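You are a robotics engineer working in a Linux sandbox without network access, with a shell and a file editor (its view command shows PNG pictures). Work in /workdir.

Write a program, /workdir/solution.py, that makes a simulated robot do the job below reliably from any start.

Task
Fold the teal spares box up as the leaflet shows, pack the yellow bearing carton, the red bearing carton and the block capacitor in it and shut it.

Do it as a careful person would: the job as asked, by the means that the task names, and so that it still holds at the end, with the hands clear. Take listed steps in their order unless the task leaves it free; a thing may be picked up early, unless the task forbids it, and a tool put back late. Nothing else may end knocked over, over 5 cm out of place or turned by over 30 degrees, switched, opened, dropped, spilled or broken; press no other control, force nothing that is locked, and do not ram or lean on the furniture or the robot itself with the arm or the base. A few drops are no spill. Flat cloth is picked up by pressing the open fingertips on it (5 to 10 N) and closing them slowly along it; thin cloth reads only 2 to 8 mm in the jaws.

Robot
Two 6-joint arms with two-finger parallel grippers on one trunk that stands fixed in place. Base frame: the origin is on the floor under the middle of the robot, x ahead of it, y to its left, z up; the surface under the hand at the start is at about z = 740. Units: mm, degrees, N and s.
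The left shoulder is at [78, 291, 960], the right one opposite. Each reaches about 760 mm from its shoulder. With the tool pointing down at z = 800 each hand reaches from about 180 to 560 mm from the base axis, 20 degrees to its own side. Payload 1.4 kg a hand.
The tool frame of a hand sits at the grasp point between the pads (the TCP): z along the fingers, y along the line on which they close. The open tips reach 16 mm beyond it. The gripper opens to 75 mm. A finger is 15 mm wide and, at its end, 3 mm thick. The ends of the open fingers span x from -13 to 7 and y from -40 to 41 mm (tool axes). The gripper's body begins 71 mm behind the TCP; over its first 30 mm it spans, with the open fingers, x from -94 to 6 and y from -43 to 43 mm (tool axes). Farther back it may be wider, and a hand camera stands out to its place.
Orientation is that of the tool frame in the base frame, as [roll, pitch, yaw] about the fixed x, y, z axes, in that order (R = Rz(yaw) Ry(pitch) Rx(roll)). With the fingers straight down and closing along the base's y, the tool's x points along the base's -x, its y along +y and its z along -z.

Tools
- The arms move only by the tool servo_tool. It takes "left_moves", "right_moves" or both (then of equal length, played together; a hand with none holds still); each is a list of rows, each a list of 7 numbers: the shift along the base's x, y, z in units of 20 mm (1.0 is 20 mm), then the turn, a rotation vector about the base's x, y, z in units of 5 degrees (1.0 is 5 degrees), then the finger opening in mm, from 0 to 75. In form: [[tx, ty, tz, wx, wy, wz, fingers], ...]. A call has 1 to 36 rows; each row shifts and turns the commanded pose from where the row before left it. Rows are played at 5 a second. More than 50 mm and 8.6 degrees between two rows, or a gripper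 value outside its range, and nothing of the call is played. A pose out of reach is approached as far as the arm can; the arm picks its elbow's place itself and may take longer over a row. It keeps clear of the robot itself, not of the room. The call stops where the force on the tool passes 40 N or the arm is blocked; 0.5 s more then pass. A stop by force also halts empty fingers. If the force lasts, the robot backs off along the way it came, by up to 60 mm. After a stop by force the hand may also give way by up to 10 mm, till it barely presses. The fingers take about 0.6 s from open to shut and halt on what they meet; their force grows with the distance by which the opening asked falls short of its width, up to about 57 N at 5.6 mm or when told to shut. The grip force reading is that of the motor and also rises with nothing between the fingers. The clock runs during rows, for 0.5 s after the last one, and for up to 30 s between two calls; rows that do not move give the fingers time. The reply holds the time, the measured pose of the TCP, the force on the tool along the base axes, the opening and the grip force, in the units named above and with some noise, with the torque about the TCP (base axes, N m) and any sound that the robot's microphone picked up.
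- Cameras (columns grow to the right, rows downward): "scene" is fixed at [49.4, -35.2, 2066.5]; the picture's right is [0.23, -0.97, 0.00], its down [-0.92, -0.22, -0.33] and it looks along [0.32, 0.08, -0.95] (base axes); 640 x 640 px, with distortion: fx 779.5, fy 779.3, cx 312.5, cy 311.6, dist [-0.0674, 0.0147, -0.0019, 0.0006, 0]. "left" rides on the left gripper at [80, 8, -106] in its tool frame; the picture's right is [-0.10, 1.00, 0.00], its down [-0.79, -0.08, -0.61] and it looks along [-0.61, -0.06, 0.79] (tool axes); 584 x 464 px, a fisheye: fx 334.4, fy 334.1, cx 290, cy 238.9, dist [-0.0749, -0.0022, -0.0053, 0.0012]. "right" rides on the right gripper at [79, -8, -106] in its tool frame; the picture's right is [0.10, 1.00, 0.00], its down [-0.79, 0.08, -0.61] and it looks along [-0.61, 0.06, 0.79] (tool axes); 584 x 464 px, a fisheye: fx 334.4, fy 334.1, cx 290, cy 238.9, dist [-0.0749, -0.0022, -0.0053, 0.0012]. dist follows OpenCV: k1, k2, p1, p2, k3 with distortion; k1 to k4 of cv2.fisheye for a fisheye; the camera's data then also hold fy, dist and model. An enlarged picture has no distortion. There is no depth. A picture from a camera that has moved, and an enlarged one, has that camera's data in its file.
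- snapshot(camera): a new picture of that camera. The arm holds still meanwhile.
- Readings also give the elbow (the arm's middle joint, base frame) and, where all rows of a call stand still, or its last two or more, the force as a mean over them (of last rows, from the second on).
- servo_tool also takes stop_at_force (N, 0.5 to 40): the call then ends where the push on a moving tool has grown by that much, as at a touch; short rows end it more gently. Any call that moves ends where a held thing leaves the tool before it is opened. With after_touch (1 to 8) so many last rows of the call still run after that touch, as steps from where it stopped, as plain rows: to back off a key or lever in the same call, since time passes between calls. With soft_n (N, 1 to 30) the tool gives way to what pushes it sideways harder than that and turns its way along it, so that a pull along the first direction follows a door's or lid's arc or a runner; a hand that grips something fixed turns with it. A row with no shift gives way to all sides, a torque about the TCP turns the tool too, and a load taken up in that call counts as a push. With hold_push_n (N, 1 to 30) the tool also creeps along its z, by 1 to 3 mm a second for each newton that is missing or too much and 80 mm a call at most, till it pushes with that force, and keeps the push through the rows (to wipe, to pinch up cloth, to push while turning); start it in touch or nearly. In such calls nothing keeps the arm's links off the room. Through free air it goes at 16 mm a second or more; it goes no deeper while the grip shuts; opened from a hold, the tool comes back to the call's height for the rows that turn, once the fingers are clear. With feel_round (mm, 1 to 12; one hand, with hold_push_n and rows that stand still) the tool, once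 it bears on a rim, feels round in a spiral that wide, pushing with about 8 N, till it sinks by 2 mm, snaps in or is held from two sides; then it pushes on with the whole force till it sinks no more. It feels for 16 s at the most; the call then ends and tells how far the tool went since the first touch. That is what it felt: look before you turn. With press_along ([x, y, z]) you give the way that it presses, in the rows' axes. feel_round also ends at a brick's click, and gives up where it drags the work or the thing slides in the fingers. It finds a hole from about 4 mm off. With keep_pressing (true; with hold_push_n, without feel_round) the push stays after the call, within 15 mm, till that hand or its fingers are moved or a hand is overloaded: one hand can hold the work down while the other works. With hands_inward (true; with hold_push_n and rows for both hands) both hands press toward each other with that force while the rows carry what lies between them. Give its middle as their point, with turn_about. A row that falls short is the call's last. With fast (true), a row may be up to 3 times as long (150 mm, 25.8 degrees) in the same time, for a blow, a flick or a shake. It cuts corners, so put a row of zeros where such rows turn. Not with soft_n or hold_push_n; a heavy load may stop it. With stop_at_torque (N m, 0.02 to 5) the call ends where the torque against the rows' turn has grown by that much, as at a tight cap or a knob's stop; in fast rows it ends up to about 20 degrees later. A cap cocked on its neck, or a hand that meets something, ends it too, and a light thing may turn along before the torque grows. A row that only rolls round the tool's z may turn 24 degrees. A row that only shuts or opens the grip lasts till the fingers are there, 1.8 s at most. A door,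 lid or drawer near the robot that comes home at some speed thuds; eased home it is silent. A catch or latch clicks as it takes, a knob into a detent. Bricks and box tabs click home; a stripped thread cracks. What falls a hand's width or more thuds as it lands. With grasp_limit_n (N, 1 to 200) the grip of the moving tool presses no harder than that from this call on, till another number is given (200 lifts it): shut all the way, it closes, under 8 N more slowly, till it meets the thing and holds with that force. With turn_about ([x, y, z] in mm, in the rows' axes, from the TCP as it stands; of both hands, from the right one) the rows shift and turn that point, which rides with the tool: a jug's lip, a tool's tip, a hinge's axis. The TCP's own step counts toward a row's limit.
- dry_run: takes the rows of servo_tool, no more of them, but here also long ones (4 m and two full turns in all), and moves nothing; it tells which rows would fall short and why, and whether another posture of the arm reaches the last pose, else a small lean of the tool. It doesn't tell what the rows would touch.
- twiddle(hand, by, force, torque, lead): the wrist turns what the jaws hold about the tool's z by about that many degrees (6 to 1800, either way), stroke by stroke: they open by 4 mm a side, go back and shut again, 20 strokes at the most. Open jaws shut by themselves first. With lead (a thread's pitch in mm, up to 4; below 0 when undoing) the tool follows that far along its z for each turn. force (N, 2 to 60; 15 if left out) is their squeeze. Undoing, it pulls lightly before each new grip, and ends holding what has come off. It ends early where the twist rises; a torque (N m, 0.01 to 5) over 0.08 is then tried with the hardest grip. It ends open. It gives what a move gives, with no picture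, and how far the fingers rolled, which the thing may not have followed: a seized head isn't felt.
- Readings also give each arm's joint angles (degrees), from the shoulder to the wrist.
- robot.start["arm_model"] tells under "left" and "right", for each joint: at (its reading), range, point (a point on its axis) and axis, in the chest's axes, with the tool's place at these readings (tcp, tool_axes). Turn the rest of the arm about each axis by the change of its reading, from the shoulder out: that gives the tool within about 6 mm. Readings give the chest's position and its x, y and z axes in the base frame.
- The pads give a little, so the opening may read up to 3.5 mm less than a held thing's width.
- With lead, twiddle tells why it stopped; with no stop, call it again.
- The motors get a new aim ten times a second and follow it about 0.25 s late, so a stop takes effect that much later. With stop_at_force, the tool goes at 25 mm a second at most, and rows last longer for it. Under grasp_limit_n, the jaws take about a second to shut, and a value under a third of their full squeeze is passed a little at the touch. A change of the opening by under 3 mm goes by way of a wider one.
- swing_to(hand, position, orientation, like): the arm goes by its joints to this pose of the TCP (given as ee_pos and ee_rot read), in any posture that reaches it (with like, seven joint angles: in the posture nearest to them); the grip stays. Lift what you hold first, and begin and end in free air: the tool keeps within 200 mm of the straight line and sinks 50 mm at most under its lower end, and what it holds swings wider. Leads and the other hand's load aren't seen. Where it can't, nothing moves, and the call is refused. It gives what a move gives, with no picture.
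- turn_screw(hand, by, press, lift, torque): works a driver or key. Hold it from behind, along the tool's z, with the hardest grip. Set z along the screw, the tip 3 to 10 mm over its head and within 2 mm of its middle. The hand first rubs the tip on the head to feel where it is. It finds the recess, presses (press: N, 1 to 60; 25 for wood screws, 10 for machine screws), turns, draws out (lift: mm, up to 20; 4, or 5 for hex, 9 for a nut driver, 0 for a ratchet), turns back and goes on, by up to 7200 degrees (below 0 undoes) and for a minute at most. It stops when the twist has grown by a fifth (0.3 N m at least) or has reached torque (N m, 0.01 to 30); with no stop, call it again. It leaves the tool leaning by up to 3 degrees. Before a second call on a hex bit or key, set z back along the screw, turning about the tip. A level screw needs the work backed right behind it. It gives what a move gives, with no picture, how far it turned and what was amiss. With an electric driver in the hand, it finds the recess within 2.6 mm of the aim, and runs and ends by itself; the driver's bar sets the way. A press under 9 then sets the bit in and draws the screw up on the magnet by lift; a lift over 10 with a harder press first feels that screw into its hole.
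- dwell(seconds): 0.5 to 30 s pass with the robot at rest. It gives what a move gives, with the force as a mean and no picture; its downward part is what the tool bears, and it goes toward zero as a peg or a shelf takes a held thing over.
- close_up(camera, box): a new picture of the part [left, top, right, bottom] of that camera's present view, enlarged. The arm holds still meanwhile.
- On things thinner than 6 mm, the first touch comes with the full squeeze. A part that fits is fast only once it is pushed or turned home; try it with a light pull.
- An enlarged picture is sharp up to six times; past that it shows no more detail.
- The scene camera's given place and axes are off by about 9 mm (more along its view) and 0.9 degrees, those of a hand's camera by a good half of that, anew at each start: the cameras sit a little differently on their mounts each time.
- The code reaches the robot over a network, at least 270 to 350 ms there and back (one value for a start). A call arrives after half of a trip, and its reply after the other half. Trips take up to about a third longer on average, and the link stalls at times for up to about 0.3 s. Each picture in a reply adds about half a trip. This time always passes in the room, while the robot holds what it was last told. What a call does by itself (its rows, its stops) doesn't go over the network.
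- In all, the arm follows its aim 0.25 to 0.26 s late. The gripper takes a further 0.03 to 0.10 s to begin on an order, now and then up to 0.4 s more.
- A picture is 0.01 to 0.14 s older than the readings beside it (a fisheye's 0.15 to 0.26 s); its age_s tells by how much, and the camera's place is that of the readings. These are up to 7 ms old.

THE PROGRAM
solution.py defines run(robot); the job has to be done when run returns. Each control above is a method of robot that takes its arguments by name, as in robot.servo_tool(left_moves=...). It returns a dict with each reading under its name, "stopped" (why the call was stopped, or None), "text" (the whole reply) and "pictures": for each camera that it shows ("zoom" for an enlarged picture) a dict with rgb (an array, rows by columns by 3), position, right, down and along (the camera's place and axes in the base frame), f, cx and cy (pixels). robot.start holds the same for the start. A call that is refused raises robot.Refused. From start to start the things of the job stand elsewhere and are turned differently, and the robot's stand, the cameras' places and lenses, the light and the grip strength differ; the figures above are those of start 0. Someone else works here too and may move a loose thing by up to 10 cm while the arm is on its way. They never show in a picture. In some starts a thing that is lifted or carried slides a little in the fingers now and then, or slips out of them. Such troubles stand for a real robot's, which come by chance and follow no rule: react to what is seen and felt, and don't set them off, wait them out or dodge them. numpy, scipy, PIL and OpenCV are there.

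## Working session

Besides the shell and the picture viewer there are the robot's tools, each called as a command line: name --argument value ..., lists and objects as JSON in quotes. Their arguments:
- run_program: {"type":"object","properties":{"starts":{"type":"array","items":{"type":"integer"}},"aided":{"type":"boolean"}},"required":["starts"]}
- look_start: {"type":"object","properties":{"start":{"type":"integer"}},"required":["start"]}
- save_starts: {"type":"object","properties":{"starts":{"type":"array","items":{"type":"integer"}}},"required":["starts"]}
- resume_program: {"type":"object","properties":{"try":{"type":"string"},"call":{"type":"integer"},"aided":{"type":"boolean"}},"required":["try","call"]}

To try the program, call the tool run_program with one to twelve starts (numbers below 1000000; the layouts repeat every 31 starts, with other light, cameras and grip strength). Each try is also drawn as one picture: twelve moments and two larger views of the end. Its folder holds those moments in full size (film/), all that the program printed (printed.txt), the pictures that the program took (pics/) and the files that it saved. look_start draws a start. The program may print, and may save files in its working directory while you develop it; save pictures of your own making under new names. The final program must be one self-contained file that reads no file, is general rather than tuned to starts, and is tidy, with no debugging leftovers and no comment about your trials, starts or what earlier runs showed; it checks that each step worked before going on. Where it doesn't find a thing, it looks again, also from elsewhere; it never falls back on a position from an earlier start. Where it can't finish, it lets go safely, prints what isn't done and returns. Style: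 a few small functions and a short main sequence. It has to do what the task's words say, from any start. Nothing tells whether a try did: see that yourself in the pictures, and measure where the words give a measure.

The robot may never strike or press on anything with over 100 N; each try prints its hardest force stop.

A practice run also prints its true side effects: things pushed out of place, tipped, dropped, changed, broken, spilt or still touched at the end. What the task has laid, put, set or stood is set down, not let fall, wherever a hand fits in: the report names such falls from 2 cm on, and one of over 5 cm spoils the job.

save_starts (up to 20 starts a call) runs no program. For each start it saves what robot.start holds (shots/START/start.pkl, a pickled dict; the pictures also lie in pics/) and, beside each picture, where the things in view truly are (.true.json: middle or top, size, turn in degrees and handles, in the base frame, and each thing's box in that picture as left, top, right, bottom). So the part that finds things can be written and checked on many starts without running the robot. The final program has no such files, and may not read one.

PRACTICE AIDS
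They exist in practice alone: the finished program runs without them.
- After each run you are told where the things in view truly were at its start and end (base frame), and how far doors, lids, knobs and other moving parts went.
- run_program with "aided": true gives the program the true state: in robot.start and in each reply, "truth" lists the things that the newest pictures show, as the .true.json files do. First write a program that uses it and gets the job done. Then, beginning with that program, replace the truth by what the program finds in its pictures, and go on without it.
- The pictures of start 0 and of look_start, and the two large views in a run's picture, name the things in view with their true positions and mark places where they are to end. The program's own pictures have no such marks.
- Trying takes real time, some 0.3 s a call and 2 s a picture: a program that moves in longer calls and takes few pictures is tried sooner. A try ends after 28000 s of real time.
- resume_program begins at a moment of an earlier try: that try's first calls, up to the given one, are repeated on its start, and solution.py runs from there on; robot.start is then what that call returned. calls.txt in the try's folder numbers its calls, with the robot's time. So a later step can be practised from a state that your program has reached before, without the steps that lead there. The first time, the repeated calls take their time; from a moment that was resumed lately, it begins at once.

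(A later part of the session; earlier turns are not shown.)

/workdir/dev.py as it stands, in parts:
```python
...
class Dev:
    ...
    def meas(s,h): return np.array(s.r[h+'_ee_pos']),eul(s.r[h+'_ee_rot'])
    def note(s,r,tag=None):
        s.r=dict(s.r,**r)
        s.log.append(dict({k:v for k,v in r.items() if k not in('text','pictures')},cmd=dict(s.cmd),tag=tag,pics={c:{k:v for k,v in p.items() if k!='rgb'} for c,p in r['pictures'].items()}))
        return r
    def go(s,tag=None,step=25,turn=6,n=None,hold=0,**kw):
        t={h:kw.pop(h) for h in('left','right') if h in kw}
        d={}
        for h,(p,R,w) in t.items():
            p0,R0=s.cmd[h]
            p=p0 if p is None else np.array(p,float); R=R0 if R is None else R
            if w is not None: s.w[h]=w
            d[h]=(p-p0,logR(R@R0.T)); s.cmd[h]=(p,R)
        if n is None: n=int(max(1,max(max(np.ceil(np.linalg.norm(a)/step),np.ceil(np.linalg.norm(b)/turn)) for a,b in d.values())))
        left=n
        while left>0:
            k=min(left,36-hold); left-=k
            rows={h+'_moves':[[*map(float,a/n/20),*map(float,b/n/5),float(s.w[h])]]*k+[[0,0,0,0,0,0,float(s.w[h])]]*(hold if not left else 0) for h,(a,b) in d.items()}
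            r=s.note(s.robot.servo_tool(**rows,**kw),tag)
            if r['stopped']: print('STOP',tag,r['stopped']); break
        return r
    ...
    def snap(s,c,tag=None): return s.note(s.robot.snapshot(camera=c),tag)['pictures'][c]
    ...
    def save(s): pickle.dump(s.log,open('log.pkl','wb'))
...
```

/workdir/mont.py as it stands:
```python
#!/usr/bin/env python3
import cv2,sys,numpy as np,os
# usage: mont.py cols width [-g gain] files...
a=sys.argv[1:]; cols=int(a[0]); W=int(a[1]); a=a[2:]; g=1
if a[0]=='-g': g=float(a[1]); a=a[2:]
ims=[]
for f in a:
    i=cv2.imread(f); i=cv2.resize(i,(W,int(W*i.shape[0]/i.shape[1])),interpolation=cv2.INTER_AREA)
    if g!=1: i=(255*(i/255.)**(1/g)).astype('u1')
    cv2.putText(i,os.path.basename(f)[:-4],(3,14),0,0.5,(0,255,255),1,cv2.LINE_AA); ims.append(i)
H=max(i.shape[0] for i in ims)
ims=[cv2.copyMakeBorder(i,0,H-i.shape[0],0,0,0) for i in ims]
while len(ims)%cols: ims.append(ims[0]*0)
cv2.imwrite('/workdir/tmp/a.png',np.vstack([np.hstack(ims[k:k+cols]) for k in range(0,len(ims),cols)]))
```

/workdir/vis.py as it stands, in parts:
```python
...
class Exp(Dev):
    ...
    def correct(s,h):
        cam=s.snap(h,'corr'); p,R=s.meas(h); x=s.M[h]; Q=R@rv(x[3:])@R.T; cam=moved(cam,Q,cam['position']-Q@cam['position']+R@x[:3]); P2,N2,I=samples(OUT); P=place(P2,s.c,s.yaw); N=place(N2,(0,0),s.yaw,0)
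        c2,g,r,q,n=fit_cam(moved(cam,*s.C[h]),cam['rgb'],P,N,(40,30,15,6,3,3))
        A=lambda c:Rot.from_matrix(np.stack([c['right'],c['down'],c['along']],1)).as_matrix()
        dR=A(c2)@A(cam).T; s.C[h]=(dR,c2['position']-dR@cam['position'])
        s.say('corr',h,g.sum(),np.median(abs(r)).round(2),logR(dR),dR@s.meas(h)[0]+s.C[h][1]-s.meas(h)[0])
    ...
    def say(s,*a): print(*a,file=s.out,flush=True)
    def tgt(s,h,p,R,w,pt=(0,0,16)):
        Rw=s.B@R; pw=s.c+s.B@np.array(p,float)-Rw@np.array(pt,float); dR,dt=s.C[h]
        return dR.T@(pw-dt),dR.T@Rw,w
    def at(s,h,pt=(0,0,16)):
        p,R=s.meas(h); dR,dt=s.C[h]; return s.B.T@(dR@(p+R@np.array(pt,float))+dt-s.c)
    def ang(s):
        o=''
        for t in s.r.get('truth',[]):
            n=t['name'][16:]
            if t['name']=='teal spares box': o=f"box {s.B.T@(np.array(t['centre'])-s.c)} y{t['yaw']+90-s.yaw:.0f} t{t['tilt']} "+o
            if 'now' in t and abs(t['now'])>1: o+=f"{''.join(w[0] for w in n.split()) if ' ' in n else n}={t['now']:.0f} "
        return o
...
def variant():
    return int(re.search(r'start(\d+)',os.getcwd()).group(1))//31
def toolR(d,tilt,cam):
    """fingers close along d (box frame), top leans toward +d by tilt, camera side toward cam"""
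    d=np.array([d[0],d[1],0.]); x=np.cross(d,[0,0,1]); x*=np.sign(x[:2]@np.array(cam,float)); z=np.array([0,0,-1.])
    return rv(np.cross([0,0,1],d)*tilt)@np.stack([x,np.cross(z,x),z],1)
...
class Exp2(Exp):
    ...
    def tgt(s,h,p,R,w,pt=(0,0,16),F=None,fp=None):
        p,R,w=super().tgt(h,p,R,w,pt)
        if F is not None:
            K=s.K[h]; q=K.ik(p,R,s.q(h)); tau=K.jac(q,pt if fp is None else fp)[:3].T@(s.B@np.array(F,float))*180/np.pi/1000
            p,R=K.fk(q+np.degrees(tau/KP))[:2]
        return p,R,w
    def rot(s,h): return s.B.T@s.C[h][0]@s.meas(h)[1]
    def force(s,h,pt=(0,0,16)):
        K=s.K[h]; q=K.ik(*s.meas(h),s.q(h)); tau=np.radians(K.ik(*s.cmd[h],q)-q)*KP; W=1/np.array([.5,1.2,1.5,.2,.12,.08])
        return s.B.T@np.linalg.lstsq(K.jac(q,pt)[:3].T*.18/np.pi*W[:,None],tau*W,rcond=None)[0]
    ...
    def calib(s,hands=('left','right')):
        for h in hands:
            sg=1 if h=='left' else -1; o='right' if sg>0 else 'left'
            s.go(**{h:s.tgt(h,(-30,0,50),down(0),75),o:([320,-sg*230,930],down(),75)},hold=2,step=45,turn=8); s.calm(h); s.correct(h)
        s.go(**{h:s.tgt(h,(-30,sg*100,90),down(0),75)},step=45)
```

View /workdir/start0/pics/000_scene.png

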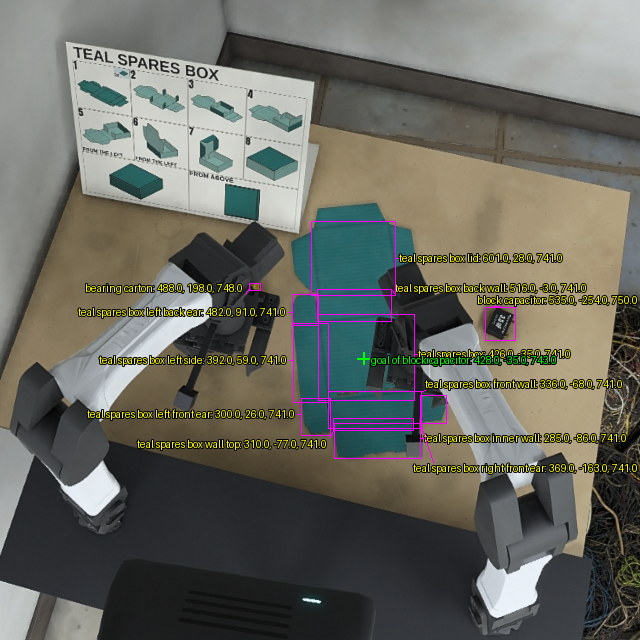

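```bash
cd /workdir && ls runs tmp && ls runs/001*/ runs/001*/pics runs/002*/pics | head -60; cat runs/013_start13/out.txt runs/013_start44/out.txt
```

```text
runs:
003_start0
004_start8
005_start0
005_start6
006_start13
007_start8
008_start13
009_start13
010_start13
011_start106
011_start13
011_start44
011_start75
012_start13
012_start44
013_start13
013_start44
013_start75

tmp:
a.png
boxposes.pkl
cal1.pkl
cal1.py
cal2.py
geo.py
ortho.py
ortho_all.py
ov.png
ov.py
stiff.py
tips.py
mount right [-4.3 -1.1  7.3  0.2  0.  -0.3]
corr right 132 0.1 [-1.5  1.4 -1.8] [ 1.5 -6.4  0.5]
corr right 148 0.08 [-1.1  1.8 -1.6] [-1.2 -2.6  1.9]
10 shut A r [ -3.3 -65.   -0.1] lean [ 1. -1.] F [ -0.   1. -28.] w 63.1 box [-0.3 -1.6  1. ] y-0 t0  
11 rot4 A r [ -4.8 -63.6  -0.2] lean [1. 1.] F [ -0.   0. -30.] w 62.4 box [-0.3 -1.6  1. ] y-0 t0 rs=4  
   B [  -4.5 -125.9    1.4] grip 14.8
12 rot8 A r [ -4.3 -62.9   0.1] lean [1. 5.] F [ -0.   0. -30.] w 62.3 box [-0.3 -1.6  1. ] y-0 t0 rs=9  
   B [  -4.1 -125.     5.7] grip 15.5
13 rot12 A r [ -4.2 -62.2   0.1] lean [1. 9.] F [ -0.   0. -29.] w 61.9 box [-0.3 -1.6  1. ] y-0 t0 rs=15  
   B [  -3.9 -123.3   10. ] grip 15.9
14 rot16 A r [ -4.1 -61.7   0.6] lean [ 1. 13.] F [  0.  -0. -29.] w 61.3 box [-0.3 -1.6  1. ] y-0 t0 rs=20  
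   B [  -3.8 -121.5   14.2] grip 13.8
15 rot20 A r [ -3.7 -66.3   0.7] lean [ 1. 18.] F [ -0.  -0. -28.] w 56.8 box [-0.3 -1.6  1. ] y-0 t0 rs=26  
   B [  -3.4 -120.3   18.3] grip 9.1
16 rot30 A r [ -5.3 -73.1   0.4] lean [ 2. 29.] F [  0.   1. -26.] w 46.5 box [ 0.5 -0.4  1. ] y-0 t0 rs=33  
   B [  -4.7 -113.7   23. ] grip 5.6
17 rot40 A r [-14.4 -93.7   8.7] lean [ 4. 33.] F [ -4.  -2. -29.] w 30.2 box [-0.8 -4.7  2. ] y-0 t0 rs=9  stopped in row 1 (right hand): the held thing left the tool; the commanded pose is now the measured one
   B [ -12.8 -119.2   24.9] grip 0.0
20 open r [  -6.6 -124.2   94. ] lean [ 2. 35.] F [ -2.   1. -11.] w 75.0 box [ 0.  -3.5  2. ] y-0 t0 rs=9  
21 off r [  -3.9 -124.1  107. ] lean [ 2. 34.] F [-4.  4.  3.] w 75.0 box [ 0.  -3.5  2. ] y-0 t0 rs=9  
mount right [-0.4  1.5  7.3 -0.1  0.1  0.1]
corr right 139 0.11 [-0.9  1.1 -1.5] [ 0.6 -5.1  0.5]
corr right 154 0.14 [-1.1  1.8 -1.7] [ 0.8 -8.7  0.5]
10 shut A r [ -65.9 -102.4    0.6] lean [-1.  0.] F [  1.  -0. -25.] w 67.4 box [-1.7  0.2  2. ] y-0 t0  
11 rot5 A r [ -65.3 -102.4    0.4] lean [3. 1.] F [  1.  -0. -26.] w 67.1 box [-1.7  0.2  2. ] y-0 t0 rfe=5  
   B [-132.3 -102.5    4.5] grip 15.2
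12 rot10 A r [ -65.  -102.7    0.2] lean [8. 1.] F [  0.  -0. -25.] w 66.4 box [-1.7  0.2  2. ] y-0 t0 rfe=11  
   B [-130.7 -102.8    9.8] grip 13.0
13 rot15 A r [ -64.  -103.5   -0.2] lean [13.  1.] F [ -0.  -0. -24.] w 66.4 box [-1.7  0.2  2. ] y-0 t0 rfe=17  
   B [-128.7 -103.6   15. ] grip 11.0
14 rot20 A r [ -73.2 -104.     0.1] lean [20.  1.] F [  0.  -0. -22.] w 56.5 box [-1.7  0.2  2. ] y-0 t0 rfe=22  
   B [-126.4 -103.7   19.1] grip 5.2
15 rot30 A r [ -71.8 -105.7   -1.3] lean [30.  1.] F [  1.  -0. -21.] w 55.8 box [-1.7  0.2  2. ] y-0 t0 rfe=32  
   B [-120.1 -105.4   26.5] grip 13.0
16 rot45 A r [ -71.4 -107.5   -2.8] lean [45.  2.] F [  2.   0. -20.] w 55.1 box [-1.7  0.2  2. ] y-0 t0 rfe=48  
   B [-110.3 -107.2   36.2] grip 10.8
19 open r [ -88.7 -100.6   30.2] lean [43. -0.] F [ 1. -0.  0.] w 74.9 box [ 2.5 -0.1  2. ] y-0 t0 rfe=20  
20 off r [-85.7 -99.3  62.4] lean [42. -1.] F [ 4. -0. 11.] w 74.9 box [ 2.5 -0.1  2. ] y-0 t0 rfe=20  ls: cannot access 'runs/001*/': No such file or directory
ls: cannot access 'runs/001*/pics': No such file or directory
ls: cannot access 'runs/002*/pics': No such file or directory
```

```bash
cd /workdir && ls runs/003_start0 runs/003_start0/pics runs/004_start8/pics; cat runs/003_start0/calls.txt | head -40; cat shots/0/pics/*scene.true.json | head -c 6000
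```

```text
runs/003_start0:
calls.txt
film
film.png
pics
printed.txt
solution.py

runs/003_start0/pics:
000_left.json
000_left.png
000_right.json
000_right.png
000_scene.json
000_scene.png
001_zoom.json
001_zoom.png
002_zoom.json
002_zoom.png
003_zoom.json
003_zoom.png
004_zoom.json
004_zoom.png
006_zoom.json
006_zoom.png
007_zoom.json
007_zoom.png
008_zoom.json
008_zoom.png

runs/004_start8/pics:
000_left.json
000_left.png
000_right.json
000_right.png
000_scene.json
000_scene.png
043_zoom.json
043_zoom.png
045_zoom.json
045_zoom.png
048_zoom.json
048_zoom.png
050_zoom.json
050_zoom.png
053_zoom.json
053_zoom.png
056_zoom.json
056_zoom.png
057_right.json
057_right.png
059_right.json
059_right.png
1 0.3 s close_up
2 0.8 s close_up
3 1.4 s close_up
4 1.9 s close_up
5 3.8 s servo_tool
6 4.1 s close_up
7 4.7 s close_up
8 5.2 s close_up
{"time_s": 0.0, "things": [{"name": "teal spares box", "centre": [426.0, -35.0, 741.0], "size": [153.0, 143.0, 3.0], "yaw": -70.0, "tilt": 0, "foot_top_z": [740.0, 743.0], "box": [318, 314, 414, 400]}, {"name": "bearing carton", "centre": [488.0, 198.0, 748.0], "size": [40.0, 40.0, 17.0], "yaw": -161.0, "tilt": 0, "foot_top_z": [740.0, 757.0], "box": [249, 283, 260, 290]}, {"name": "teal spares box inside", "top": [428.0, -35.0, 743.0], "size": [126.0, 106.0], "yaw": -70.0}, {"name": "bearing carton", "centre": [477.0, 281.0, 748.0], "size": [43.0, 43.0, 17.0], "yaw": 140.0, "tilt": 0, "foot_top_z": [740.0, 757.0]}, {"name": "block capacitor", "centre": [535.0, -254.0, 750.0], "size": [47.0, 40.0, 20.0], "yaw": 168.0, "tilt": 0, "foot_top_z": [740.0, 760.0], "box": [485, 307, 515, 340]}, {"name": "teal spares box wall top", "centre": [310.0, -77.0, 741.0], "moves": "turns", "axis": [-0.34, 0.94, 0.0], "pivot": [314.0, -76.0, 741.0], "now": -0.0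, "shut_open": [90.0, 0.0], "box": [333, 418, 413, 430]}, {"name": "teal spares box inner wall", "centre": [285.0, -86.0, 741.0], "handles": [[270.0, -91.0, 741.0]], "moves": "turns", "axis": [-0.34, 0.94, 0.0], "pivot": [307.0, -78.0, 741.0], "now": 0.0, "shut_open": [90.0, 0.0], "box": [334, 423, 420, 458]}, {"name": "teal spares box front wall", "centre": [336.0, -68.0, 741.0], "moves": "turns", "axis": [-0.34, 0.94, 0.0], "pivot": [359.0, -60.0, 741.0], "now": -0.0, "shut_open": [90.0, 0.0], "box": [328, 391, 421, 428]}, {"name": "teal spares box right front ear", "centre": [369.0, -163.0, 741.0], "handles": [[346.0, -167.0, 741.0]], "moves": "turns", "axis": [-0.34, 0.94, 0.0], "pivot": [396.0, -154.0, 741.0], "now": -0.0, "shut_open": [90.0, 0.0], "box": [420, 395, 446, 423]}, {"name": "teal spares box left front ear", "centre": [300.0, 26.0, 741.0], "handles": [[282.0, 9.0, 741.0]], "moves": "turns", "axis": [-0.34, 0.94, 0.0], "pivot": [328.0, 37.0, 741.0], "now": -0.0, "shut_open": [90.0, 0.0], "box": [301, 398, 330, 435]}, {"name": "teal spares box right side", "centre": [460.0, -130.0, 741.0], "moves": "turns", "axis": [-0.94, -0.34, 0.0], "pivot": [452.0, -107.0, 741.0], "now": -0.0, "shut_open": [90.0, 0.0]}, {"name": "teal spares box left side", "centre": [392.0, 59.0, 741.0], "moves": "turns", "axis": [0.94, 0.34, 0.0], "pivot": [400.0, 37.0, 741.0], "now": -0.0, "shut_open": [90.0, 0.0], "box": [293, 323, 328, 402]}, {"name": "teal spares box back wall", "centre": [516.0, -3.0, 741.0], "moves": "turns", "axis": [0.34, -0.94, 0.0], "pivot": [494.0, -11.0, 741.0], "now": -0.0, "shut_open": [90.0, 0.0], "box": [317, 289, 391, 321]}, {"name": "teal spares box right back ear", "centre": [550.0, -98.0, 741.0], "handles": [[568.0, -87.0, 741.0]], "moves": "turns",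 "axis": [0.34, -0.94, 0.0], "pivot": [525.0, -107.0, 741.0], "now": 0.0, "shut_open": [90.0, 0.0]}, {"name": "teal spares box left back ear", "centre": [482.0, 91.0, 741.0], "handles": [[504.0, 89.0, 741.0]], "moves": "turns", "axis": [0.34, -0.94, 0.0], "pivot": [456.0, 83.0, 741.0], "now": 0.0, "shut_open": [90.0, 0.0], "box": [292, 294, 318, 325]}, {"name": "teal spares box lid", "centre": [601.0, 28.0, 741.0], "moves": "turns", "axis": [0.34, -0.94, 0.0], "pivot": [539.0, 5.0, 741.0], "now": 0.0, "shut_open": [90.0, 0.0], "box": [311, 221, 395, 295]}]}
```

```bash
cd /workdir && ./mont.py 2 640 -g 1.3 runs/003_start0/pics/001_zoom.png runs/003_start0/pics/002_zoom.png runs/003_start0/pics/003_zoom.png runs/003_start0/pics/004_zoom.png
```

```text
(no output)
```

View /workdir/tmp/a.png

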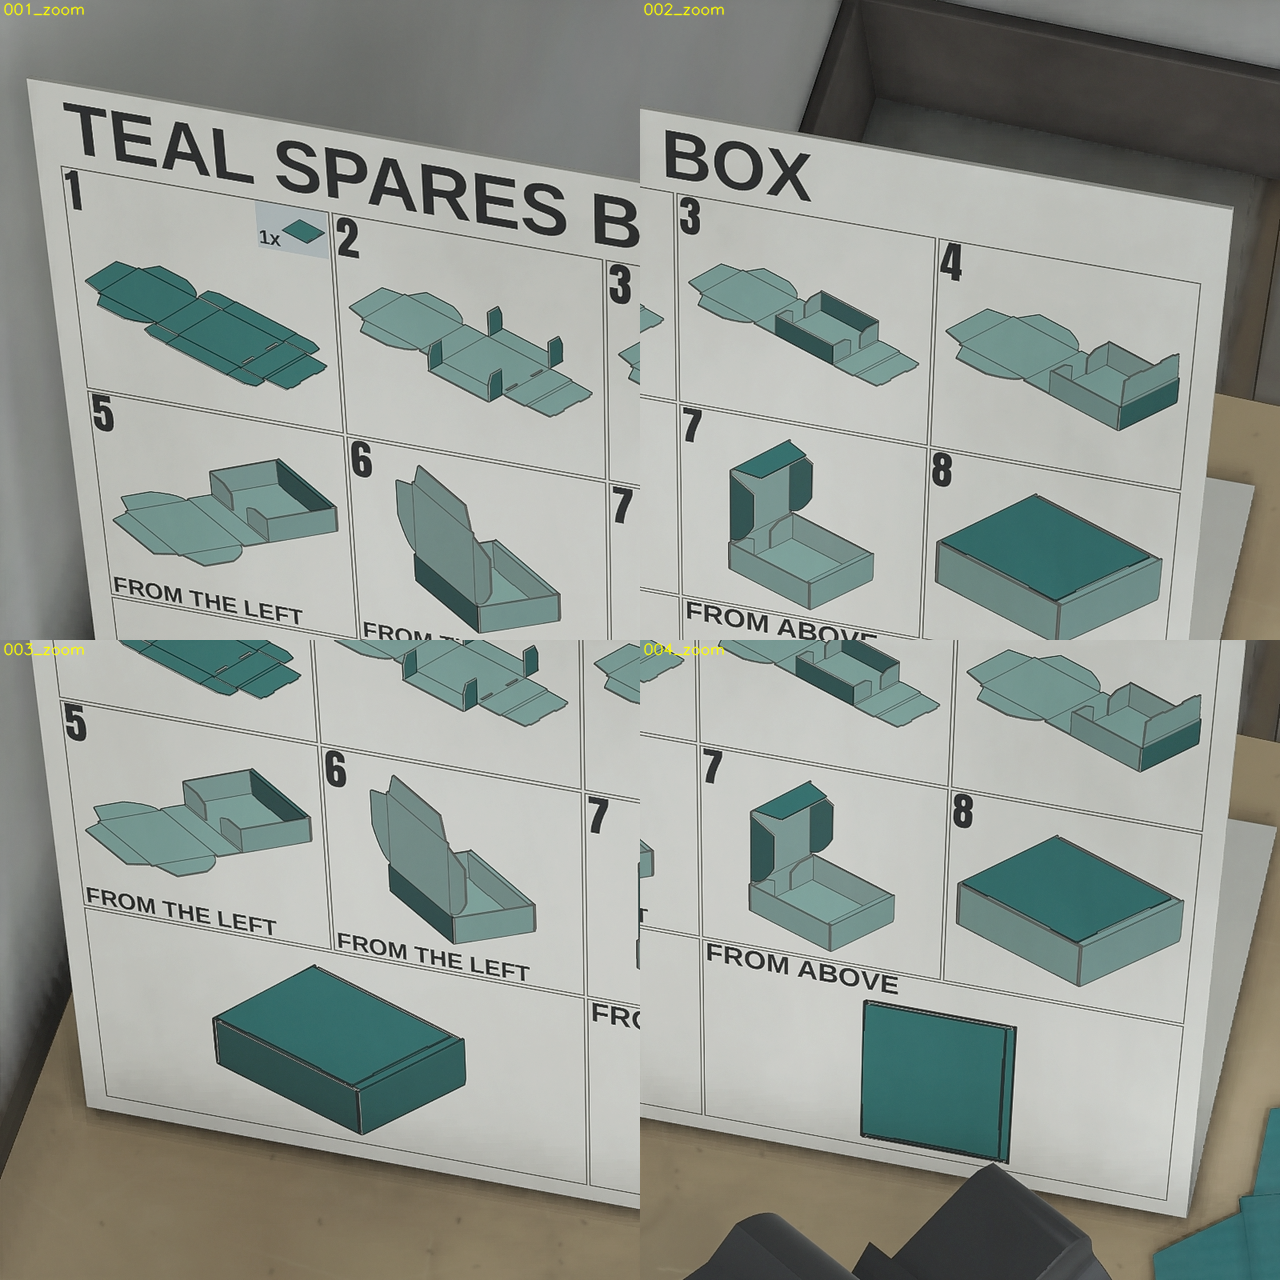

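```bash
cd /workdir
python3 - <<'E'
s=open('dev.py').read()
s=s.replace("""        s.r=dict(s.r,**r)
""","""        s.r=dict(s.r,**r)
        if r.get('stopped') and 'measured one' in r['stopped']: s.cmd={h:s.meas(h) for h in s.cmd}
""")
s=s.replace("print('STOP',tag,r['stopped']); break","break")
open('dev.py','w').write(s)
E
cat > solution.py <<'E'
import sys,time; sys.path.insert(0,'/workdir')
from vis import *
class Pin:
    def __init__(s,D,h,H,d,cam):
        s.D=D;s.h=h;s.d=d;s.cam=cam;s.d3=np.array([*d,0.]);s.H=np.array([*H,2.7]); s.sg=np.sign(toolR(d,0,cam)[:,1]@s.d3)
    def A(s,w): return (0,-s.sg*w/2,16)
    def B(s,w): return (0,s.sg*w/2,16)
    def T(s,a,z,lean,w,F=0,wc=None,fp=None,Fd=0):
        return s.D.tgt(s.h,s.H-a*s.d3+[0,0,z],toolR(s.d,lean,s.cam),w if wc is None else wc,s.A(w),Fd*s.d3+[0,0,-F] if F else None,fp)
    def w(s): return s.D.r[s.h+'_width']
    def st(s,tag):
        D=s.D;h=s.h;w=s.w(); f=lambda p:np.array([(p-s.H)@s.d3,p[2]]); z=D.rot(h)[:,2]; F=D.force(h,s.A(w))
        D.say(len(D.log),f"{D.r['time']:.0f}s",tag,'A',f(D.at(h,s.A(w))),'B',f(D.at(h,s.B(w))),'lean',round(np.degrees(np.arctan2(-z@s.d3,-z[2]))),'F',np.array([F@s.d3,F[2]]).round(),'w',w,'g',D.r[h+'_finger_force'],D.ang(),(D.r['stopped'] or '')[:70])
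    def go(s,tag,t,**kw): s.D.go(**{s.h:t},**kw); s.st(tag)
    def path(s,tag,pts,**kw): s.D.path(s.h,pts,**kw); s.st(tag)
    def first(s,Lp,a,Fz,grip,ang):
        D=s.D;h=s.h;w=min(75,Lp+a+5)
        D.go(**{h:s.T(a,40,2.4,w)},step=45,turn=8,hold=1); D.correct(h)
        D.go(**{h:s.T(a,4,2.4,w)}); D.go(**{h:s.T(a,0,2.4,w,10,fp=(0,0,16))},n=3)
        s.go('shut',s.T(a,0,2.4,Lp+a,10,0,(0,0,16)),n=2,hold=3,grasp_limit_n=5); w=s.w()
        s.path('r1',[s.T(a,0,2.4,w,f,0) for f in np.linspace(12,Fz,3)]+[s.T(a,0,-t,w,Fz,0) for t in np.linspace(0,18,6)],grasp_limit_n=grip)
        s.path('r1b',[s.T(2,0,-t,Lp+1,Fz*.7,0) for t in np.linspace(22,ang,5)],grasp_limit_n=grip)
    def back(s,l0,a=2,F=12,l1=0):
        w=s.w()
        s.path('open',[s.T(a,0,l0,x,F) for x in np.linspace(w,75,3)[1:]],grasp_limit_n=200)
        s.path('back',[s.T(a,0,t,75,F) for t in np.linspace(l0,l1,7)[1:]])
    def close(s,ws,lean=0,a=2,F=12):
        for w in ws:
            s.path(f'close{w}',[s.T(a,0,lean,x,F) for x in np.linspace(s.D.w[s.h],w,4)[1:]])
            if s.w()>w+8: return False
        return True
    def turn(s,l0,l1,grip,a=2,F=12):
        w=s.w(); s.path(f'turn{l1}',[s.T(a,0,t,w,F,0) for t in np.linspace(l0,l1,7)[1:]],grasp_limit_n=grip)
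def run(robot):
    c,yaw=pickle.load(open('/workdir/tmp/boxposes.pkl','rb'))[13]
    D=Exp2(robot,c,yaw); V=variant(); D.calib(['right'])
    if V in(0,1): P=Pin(D,'right',(-68.2,-101),(-1,0),(0,-1)); P.first(59.5,9,24,15,45)
    if V==2: P=Pin(D,'right',(0,-76.5),(0,-1),(-1,0)); P.first(48,12,28,18,40)
    if V==3: P=Pin(D,'right',(-119.6,0),(-1,0),(0,-1)); P.first(53.4,12,28,18,40)
    P.back(-45 if V<2 else -40)
    for k in range(3):
        if P.close((60,50,40,25,10,0)): break
        P.turn(0,-35,20); P.back(-35)
    D.snap('right')
    if V==1: D.note(robot.dwell(seconds=20)); P.st('dwell')
    for l in(0,-20,-40):
        if l: P.close((0,)); P.turn(0,l,57,F=6)
        P.path('rel',[P.T(2,0,l,x,6) for x in (10,20,30,45)],grasp_limit_n=200)
        if l: P.path('back',[P.T(2,0,t,45,6) for t in np.linspace(l,0,7)[1:]])
    D.note(robot.dwell(seconds=10)); P.st('dwell')
    P.go('off',P.T(2,70,0,45)); D.snap('right')
    D.save()
E
```

```text
(no output)
```

run_program --starts '[13,44,75,106]' --aided true

```text
start 13: the program ran to its end; ended at 61 s after 32 calls; force stops 1, the hardest at 40 N; side effects: none; picture: runs/014_start13/film.png
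truly, at the start (base frame, mm): teal spares box middle [425.0, -50.0, 741.0], turned -100.0 degrees; bearing carton middle [650.0, 260.0, 748.0], turned -152.0 degrees; teal spares box inside top [426.0, -50.0, 743.0], turned -100.0 degrees; bearing carton middle [395.0, 227.0, 748.0], turned -174.0 degrees; block capacitor middle [459.0, -247.0, 750.0], turned -63.0 degrees; teal spares box right front ear middle [311.0, -132.0, 741.0], turned to -0.0 degrees (shut 90.0, open 0.0); teal spares box right side middle [407.0, -149.0, 741.0], turned to -0.0 degrees (shut 90.0, open 0.0); teal spares box front wall middle [330.0, -33.0, 741.0], turned to -0.0 degrees (shut 90.0, open 0.0); teal spares box wall top middle [303.0, -28.0, 741.0], turned to -0.0 degrees (shut 90.0, open 0.0); teal spares box inner wall middle [277.0, -24.0, 741.0], turned to 0.0 degrees (shut 90.0, open 0.0); teal spares box left front ear middle [346.0, 66.0, 741.0], turned to -0.0 degrees (shut 90.0, open 0.0); teal spares box right back ear middle [501.0, -165.0, 741.0], turned to 0.0 degrees (shut 90.0, open 0.0); teal spares box left side middle [442.0, 50.0, 741.0], turned to -0.0 degrees (shut 90.0, open 0.0); teal spares box back wall middle [519.0, -66.0, 741.0], turned to -0.0 degrees (shut 90.0, open 0.0); teal spares box left back ear middle [536.0, 33.0, 741.0], turned to 0.0 degrees (shut 90.0, open 0.0); teal spares box right lid wing middle [595.0, -171.0, 741.0], turned to 0.0 degrees (shut 90.0, open 0.0)
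truly, at the end (base frame, mm): teal spares box middle [435.0, -42.0, 742.0], turned -100.0 degrees; bearing carton middle [650.0, 260.0, 748.0], turned -152.0 degrees; teal spares box inside top [437.0, -42.0, 743.0], turned -100.0 degrees; bearing carton middle [395.0, 227.0, 748.0], turned -174.0 degrees; block capacitor middle [459.0, -247.0, 750.0], turned -63.0 degrees; teal spares box right front ear middle [335.0, -125.0, 767.0], turned to 59.3 degrees (shut 90.0, open 0.0); teal spares box right side middle [417.0, -141.0, 742.0], turned to 0.0 degrees (shut 90.0, open 0.0); teal spares box front wall middle [341.0, -24.0, 742.0], turned to 0.1 degrees (shut 90.0, open 0.0); teal spares box wall top middle [314.0, -19.0, 742.0], turned to 0.0 degrees (shut 90.0, open 0.0); teal spares box inner wall middle [287.0, -14.0, 742.0], turned to 0.0 degrees (shut 90.0, open 0.0); teal spares box right back ear middle [510.0, -158.0, 742.0], turned to 1.2 degrees (shut 90.0, open 0.0); teal spares box left front ear middle [357.0, 75.0, 742.0], turned to 0.1 degrees (shut 90.0, open 0.0); teal spares box back wall middle [529.0, -59.0, 742.0], turned to -0.0 degrees (shut 90.0, open 0.0); teal spares box left side middle [453.0, 57.0, 742.0], turned to 0.0 degrees (shut 90.0, open 0.0); teal spares box left back ear middle [547.0, 40.0, 742.0], turned to 1.2 degrees (shut 90.0, open 0.0); teal spares box right lid wing middle [605.0, -165.0, 742.0], turned to 0.2 degrees (shut 90.0, open 0.0)
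truly, parts that move: teal spares box right front ear turns from 90 (shut) to 0 (open) degrees: -0 at the start, -0 to 114.9 on the way, 59.3 at the end; teal spares box right side turns from 90 (shut) to 0 (open) degrees: -0 at the start, -0.2 to 0.6 on the way, 0 at the end; teal spares box front wall turns from 90 (shut) to 0 (open) degrees: -0 at the start, -0.1 to 0.5 on the way, 0.1 at the end; teal spares box wall top turns from 90 (shut) to 0 (open) degrees: -0 at the start, -0 to -0 on the way, 0 at the end; teal spares box inner wall turns from 90 (shut) to 0 (open) degrees: 0 at the start, 0 to 0 on the way, 0 at the end; teal spares box left front ear turns from 90 (shut) to 0 (open) degrees: -0 at the start, -0 to 0.1 on the way, 0.1 at the end; teal spares box right back ear turns from 90 (shut) to 0 (open) degrees: 0 at the start, 0 to 7.3 on the way, 1.2 at the end; teal spares box left side turns from 90 (shut) to 0 (open) degrees: -0 at the start, -0 to -0 on the way, 0 at the end

start 44: the program ran to its end; ended at 93 s after 40 calls; force stops 1, the hardest at 40 N; side effects: none; picture: runs/014_start44/film.png
truly, at the start (base frame, mm): teal spares box middle [425.0, -49.0, 741.0], turned -100.0 degrees; bearing carton middle [650.0, 261.0, 748.0], turned -152.0 degrees; teal spares box inside top [426.0, -50.0, 743.0], turned -100.0 degrees; bearing carton middle [395.0, 227.0, 748.0], turned -174.0 degrees; block capacitor middle [459.0, -247.0, 750.0], turned -63.0 degrees; teal spares box right front ear middle [311.0, -132.0, 741.0], turned to -0.0 degrees (shut 90.0, open 0.0); teal spares box front wall middle [330.0, -33.0, 741.0], turned to -0.0 degrees (shut 90.0, open 0.0); teal spares box wall top middle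 [303.0, -28.0, 741.0], turned to -0.0 degrees (shut 90.0, open 0.0); teal spares box inner wall middle [277.0, -24.0, 741.0], turned to 0.0 degrees (shut 90.0, open 0.0); teal spares box right side middle [407.0, -149.0, 741.0], turned to -0.0 degrees (shut 90.0, open 0.0); teal spares box left front ear middle [346.0, 66.0, 741.0], turned to -0.0 degrees (shut 90.0, open 0.0); teal spares box left side middle [442.0, 50.0, 741.0], turned to -0.0 degrees (shut 90.0, open 0.0); teal spares box right back ear middle [501.0, -165.0, 741.0], turned to 0.0 degrees (shut 90.0, open 0.0); teal spares box back wall middle [519.0, -66.0, 741.0], turned to -0.0 degrees (shut 90.0, open 0.0); teal spares box left back ear middle [536.0, 33.0, 741.0], turned to 0.0 degrees (shut 90.0, open 0.0); teal spares box right lid wing middle [596.0, -171.0, 741.0], turned to 0.0 degrees (shut 90.0, open 0.0)
truly, at the end (base frame, mm): teal spares box middle [438.0, -53.0, 742.0], turned -100.0 degrees; bearing carton middle [650.0, 261.0, 748.0], turned -152.0 degrees; teal spares box inside top [439.0, -53.0, 743.0], turned -100.0 degrees; bearing carton middle [395.0, 227.0, 748.0], turned -174.0 degrees; block capacitor middle [459.0, -247.0, 750.0], turned -63.0 degrees; teal spares box right front ear middle [324.0, -134.0, 746.0], turned to 8.4 degrees (shut 90.0, open 0.0); teal spares box front wall middle [344.0, -35.0, 742.0], turned to 0.2 degrees (shut 90.0, open 0.0); teal spares box wall top middle [317.0, -31.0, 742.0], turned to -0.0 degrees (shut 90.0, open 0.0); teal spares box right side middle [419.0, -152.0, 742.0], turned to 0.0 degrees (shut 90.0, open 0.0); teal spares box inner wall middle [290.0, -26.0, 742.0], turned to -0.0 degrees (shut 90.0, open 0.0);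 teal spares box right back ear middle [513.0, -169.0, 742.0], turned to 0.1 degrees (shut 90.0, open 0.0); teal spares box left front ear middle [360.0, 64.0, 742.0], turned to 0.3 degrees (shut 90.0, open 0.0); teal spares box back wall middle [532.0, -70.0, 742.0], turned to -0.1 degrees (shut 90.0, open 0.0); teal spares box left side middle [456.0, 46.0, 742.0], turned to 0.0 degrees (shut 90.0, open 0.0); teal spares box left back ear middle [550.0, 29.0, 742.0], turned to 0.0 degrees (shut 90.0, open 0.0); teal spares box right lid wing middle [607.0, -176.0, 742.0], turned to 0.1 degrees (shut 90.0, open 0.0)
truly, parts that move: teal spares box right front ear turns from 90 (shut) to 0 (open) degrees: -0 at the start, -0 to 51.4 on the way, 8.4 at the end; teal spares box front wall turns from 90 (shut) to 0 (open) degrees: -0 at the start, -0 to 0.8 on the way, 0.2 at the end; teal spares box wall top turns from 90 (shut) to 0 (open) degrees: -0 at the start, -0 to -0 on the way, -0 at the end; teal spares box inner wall turns from 90 (shut) to 0 (open) degrees: 0 at the start, 0 to 0 on the way, -0 at the end; teal spares box right side turns from 90 (shut) to 0 (open) degrees: -0 at the start, -0.1 to 0.1 on the way, 0 at the end; teal spares box left front ear turns from 90 (shut) to 0 (open) degrees: -0 at the start, -0 to 0.3 on the way, 0.3 at the end; teal spares box left side turns from 90 (shut) to 0 (open) degrees: -0 at the start, -0 to -0 on the way, 0 at the end; teal spares box right back ear turns from 90 (shut) to 0 (open) degrees: 0 at the start, 0 to 0.1 on the way, 0.1 at the end

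start 75: the program ran to its end; ended at 75 s after 41 calls; force stops 3, the hardest at 40 N; side effects: none; picture: runs/014_start75/film.png
truly, at the start (base frame, mm): teal spares box middle [425.0, -50.0, 741.0], turned -100.0 degrees; bearing carton middle [650.0, 260.0, 748.0], turned -152.0 degrees; teal spares box inside top [426.0, -50.0, 743.0], turned -100.0 degrees; bearing carton middle [395.0, 227.0, 748.0], turned -174.0 degrees; block capacitor middle [459.0, -247.0, 750.0], turned -63.0 degrees; teal spares box right front ear middle [311.0, -132.0, 741.0], turned to -0.0 degrees (shut 90.0, open 0.0); teal spares box front wall middle [330.0, -33.0, 741.0], turned to -0.0 degrees (shut 90.0, open 0.0); teal spares box wall top middle [303.0, -28.0, 741.0], turned to -0.0 degrees (shut 90.0, open 0.0); teal spares box inner wall middle [277.0, -24.0, 741.0], turned to 0.0 degrees (shut 90.0, open 0.0); teal spares box right side middle [407.0, -149.0, 741.0], turned to -0.0 degrees (shut 90.0, open 0.0); teal spares box left front ear middle [346.0, 66.0, 741.0], turned to -0.0 degrees (shut 90.0, open 0.0); teal spares box left side middle [442.0, 50.0, 741.0], turned to -0.0 degrees (shut 90.0, open 0.0); teal spares box right back ear middle [501.0, -165.0, 741.0], turned to 0.0 degrees (shut 90.0, open 0.0); teal spares box back wall middle [519.0, -66.0, 741.0], turned to -0.0 degrees (shut 90.0, open 0.0); teal spares box left back ear middle [536.0, 33.0, 741.0], turned to 0.0 degrees (shut 90.0, open 0.0); teal spares box right lid wing middle [595.0, -171.0, 741.0], turned to 0.0 degrees (shut 90.0, open 0.0)
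truly, at the end (base frame, mm): teal spares box middle [455.0, -3.0, 741.0], turned -106.0 degrees; bearing carton middle [650.0, 260.0, 748.0], turned -152.0 degrees; teal spares box inside top [456.0, -3.0, 743.0], turned -106.0 degrees; bearing carton middle [395.0, 227.0, 748.0], turned -174.0 degrees; block capacitor middle [459.0, -247.0, 750.0], turned -63.0 degrees; teal spares box right side middle [427.0, -99.0, 744.0], turned to 5.3 degrees (shut 90.0, open 0.0); teal spares box right front ear middle [333.0, -72.0, 744.0], turned to 1.2 degrees (shut 90.0, open 0.0); teal spares box right back ear middle [519.0, -125.0, 744.0], turned to 0.7 degrees (shut 90.0, open 0.0); teal spares box front wall middle [363.0, 24.0, 742.0], turned to 0.2 degrees (shut 90.0, open 0.0); teal spares box back wall middle [547.0, -29.0, 742.0], turned to 0.0 degrees (shut 90.0, open 0.0); teal spares box wall top middle [336.0, 31.0, 742.0], turned to -0.1 degrees (shut 90.0, open 0.0); teal spares box inner wall middle [310.0, 39.0, 742.0], turned to -0.1 degrees (shut 90.0, open 0.0); teal spares box right lid wing middle [612.0, -141.0, 742.0], turned to 1.4 degrees (shut 90.0, open 0.0); teal spares box left front ear middle [389.0, 121.0, 742.0], turned to 0.1 degrees (shut 90.0, open 0.0); teal spares box lid middle [634.0, -54.0, 742.0], turned to -0.0 degrees (shut 90.0, open 0.0); teal spares box left side middle [482.0, 94.0, 742.0], turned to 0.0 degrees (shut 90.0, open 0.0)
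truly, parts that move: teal spares box right front ear turns from 90 (shut) to 0 (open) degrees: -0 at the start, -0 to 1.5 on the way, 1.2 at the end; teal spares box front wall turns from 90 (shut) to 0 (open) degrees: -0 at the start, -0 to 0.4 on the way, 0.2 at the end; teal spares box wall top turns from 90 (shut) to 0 (open) degrees: -0 at the start, -0.1 to -0 on the way, -0.1 at the end; teal spares box inner wall turns from 90 (shut) to 0 (open) degrees: 0 at the start, -0.1 to 0 on the way, -0.1 at the end; teal spares box right side turns from 90 (shut) to 0 (open) degrees: -0 at the start, -0 to 24.2 on the way, 5.3 at the end; teal spares box left front ear turns from 90 (shut) to 0 (open) degrees: -0 at the start, -0 to 0.2 on the way, 0.1 at the end; teal spares box left side turns from 90 (shut) to 0 (open) degrees: -0 at the start, -0 to -0 on the way, 0 at the end; teal spares box right back ear turns from 90 (shut) to 0 (open) degrees: 0 at the start, 0 to 0.7 on the way, 0.7 at the end

start 106: the program ran to its end; ended at 75 s after 41 calls; force stops 1, the hardest at 40 N; side effects: none; picture: runs/014_start106/film.png
truly, at the start (base frame, mm): teal spares box middle [425.0, -50.0, 741.0], turned -100.0 degrees; bearing carton middle [650.0, 260.0, 748.0], turned -152.0 degrees; teal spares box inside top [426.0, -50.0, 743.0], turned -100.0 degrees; bearing carton middle [395.0, 227.0, 748.0], turned -174.0 degrees; block capacitor middle [459.0, -247.0, 750.0], turned -63.0 degrees; teal spares box right front ear middle [311.0, -132.0, 741.0], turned to -0.0 degrees (shut 90.0, open 0.0); teal spares box front wall middle [330.0, -33.0, 741.0], turned to -0.0 degrees (shut 90.0, open 0.0); teal spares box wall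 top middle [303.0, -28.0, 741.0], turned to -0.0 degrees (shut 90.0, open 0.0); teal spares box inner wall middle [277.0, -24.0, 741.0], turned to 0.0 degrees (shut 90.0, open 0.0); teal spares box left front ear middle [346.0, 66.0, 741.0], turned to -0.0 degrees (shut 90.0, open 0.0); teal spares box right side middle [407.0, -149.0, 741.0], turned to -0.0 degrees (shut 90.0, open 0.0); teal spares box left side middle [442.0, 50.0, 741.0], turned to -0.0 degrees (shut 90.0, open 0.0); teal spares box right back ear middle [501.0, -165.0, 741.0], turned to 0.0 degrees (shut 90.0, open 0.0); teal spares box back wall middle [519.0, -66.0, 741.0], turned to -0.0 degrees (shut 90.0, open 0.0); teal spares box left back ear middle [536.0, 33.0, 741.0], turned to 0.0 degrees (shut 90.0, open 0.0); teal spares box lid middle [608.0, -82.0, 741.0], turned to 0.0 degrees (shut 90.0, open 0.0)
truly, at the end (base frame, mm): teal spares box middle [466.0, -62.0, 742.0], turned -101.0 degrees; bearing carton middle [650.0, 260.0, 748.0], turned -152.0 degrees; teal spares box inside top [467.0, -62.0, 743.0], turned -101.0 degrees; bearing carton middle [395.0, 227.0, 748.0], turned -174.0 degrees; block capacitor middle [459.0, -247.0, 750.0], turned -63.0 degrees; teal spares box inner wall middle [319.0, -33.0, 745.0], turned to 11.2 degrees (shut 90.0, open 0.0); teal spares box wall top middle [345.0, -38.0, 742.0], turned to -1.4 degrees (shut 90.0, open 0.0); teal spares box front wall middle [372.0, -43.0, 742.0], turned to -1.0 degrees (shut 90.0, open 0.0); teal spares box right front ear middle [351.0, -142.0, 743.0], turned to 0.1 degrees (shut 90.0, open 0.0); teal spares box left front ear middle [389.0, 55.0, 743.0], turned to 0.1 degrees (shut 90.0, open 0.0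); teal spares box right side middle [446.0, -161.0, 742.0], turned to -0.0 degrees (shut 90.0, open 0.0); teal spares box left side middle [485.0, 37.0, 742.0], turned to 0.0 degrees (shut 90.0, open 0.0); teal spares box back wall middle [560.0, -80.0, 742.0], turned to 0.2 degrees (shut 90.0, open 0.0); teal spares box right back ear middle [540.0, -179.0, 742.0], turned to 0.2 degrees (shut 90.0, open 0.0); teal spares box left back ear middle [578.0, 18.0, 742.0], turned to 0.2 degrees (shut 90.0, open 0.0); teal spares box lid middle [648.0, -98.0, 742.0], turned to 0.1 degrees (shut 90.0, open 0.0)
truly, parts that move: teal spares box right front ear turns from 90 (shut) to 0 (open) degrees: -0 at the start, -0 to 0.1 on the way, 0.1 at the end; teal spares box front wall turns from 90 (shut) to 0 (open) degrees: -0 at the start, -2.6 to -0 on the way, -1 at the end; teal spares box wall top turns from 90 (shut) to 0 (open) degrees: -0 at the start, -4.1 to 12.2 on the way, -1.4 at the end; teal spares box inner wall turns from 90 (shut) to 0 (open) degrees: 0 at the start, -0.1 to 38.5 on the way, 11.2 at the end; teal spares box left front ear turns from 90 (shut) to 0 (open) degrees: -0 at the start, -0 to 0.2 on the way, 0.1 at the end; teal spares box right side turns from 90 (shut) to 0 (open) degrees: -0 at the start, -0 to -0 on the way, -0 at the end; teal spares box left side turns from 90 (shut) to 0 (open) degrees: -0 at the start, -0 to 0.1 on the way, 0 at the end; teal spares box right back ear turns from 90 (shut) to 0 (open) degrees: 0 at the start, 0 to 0.2 on the way, 0.2 at the end
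```

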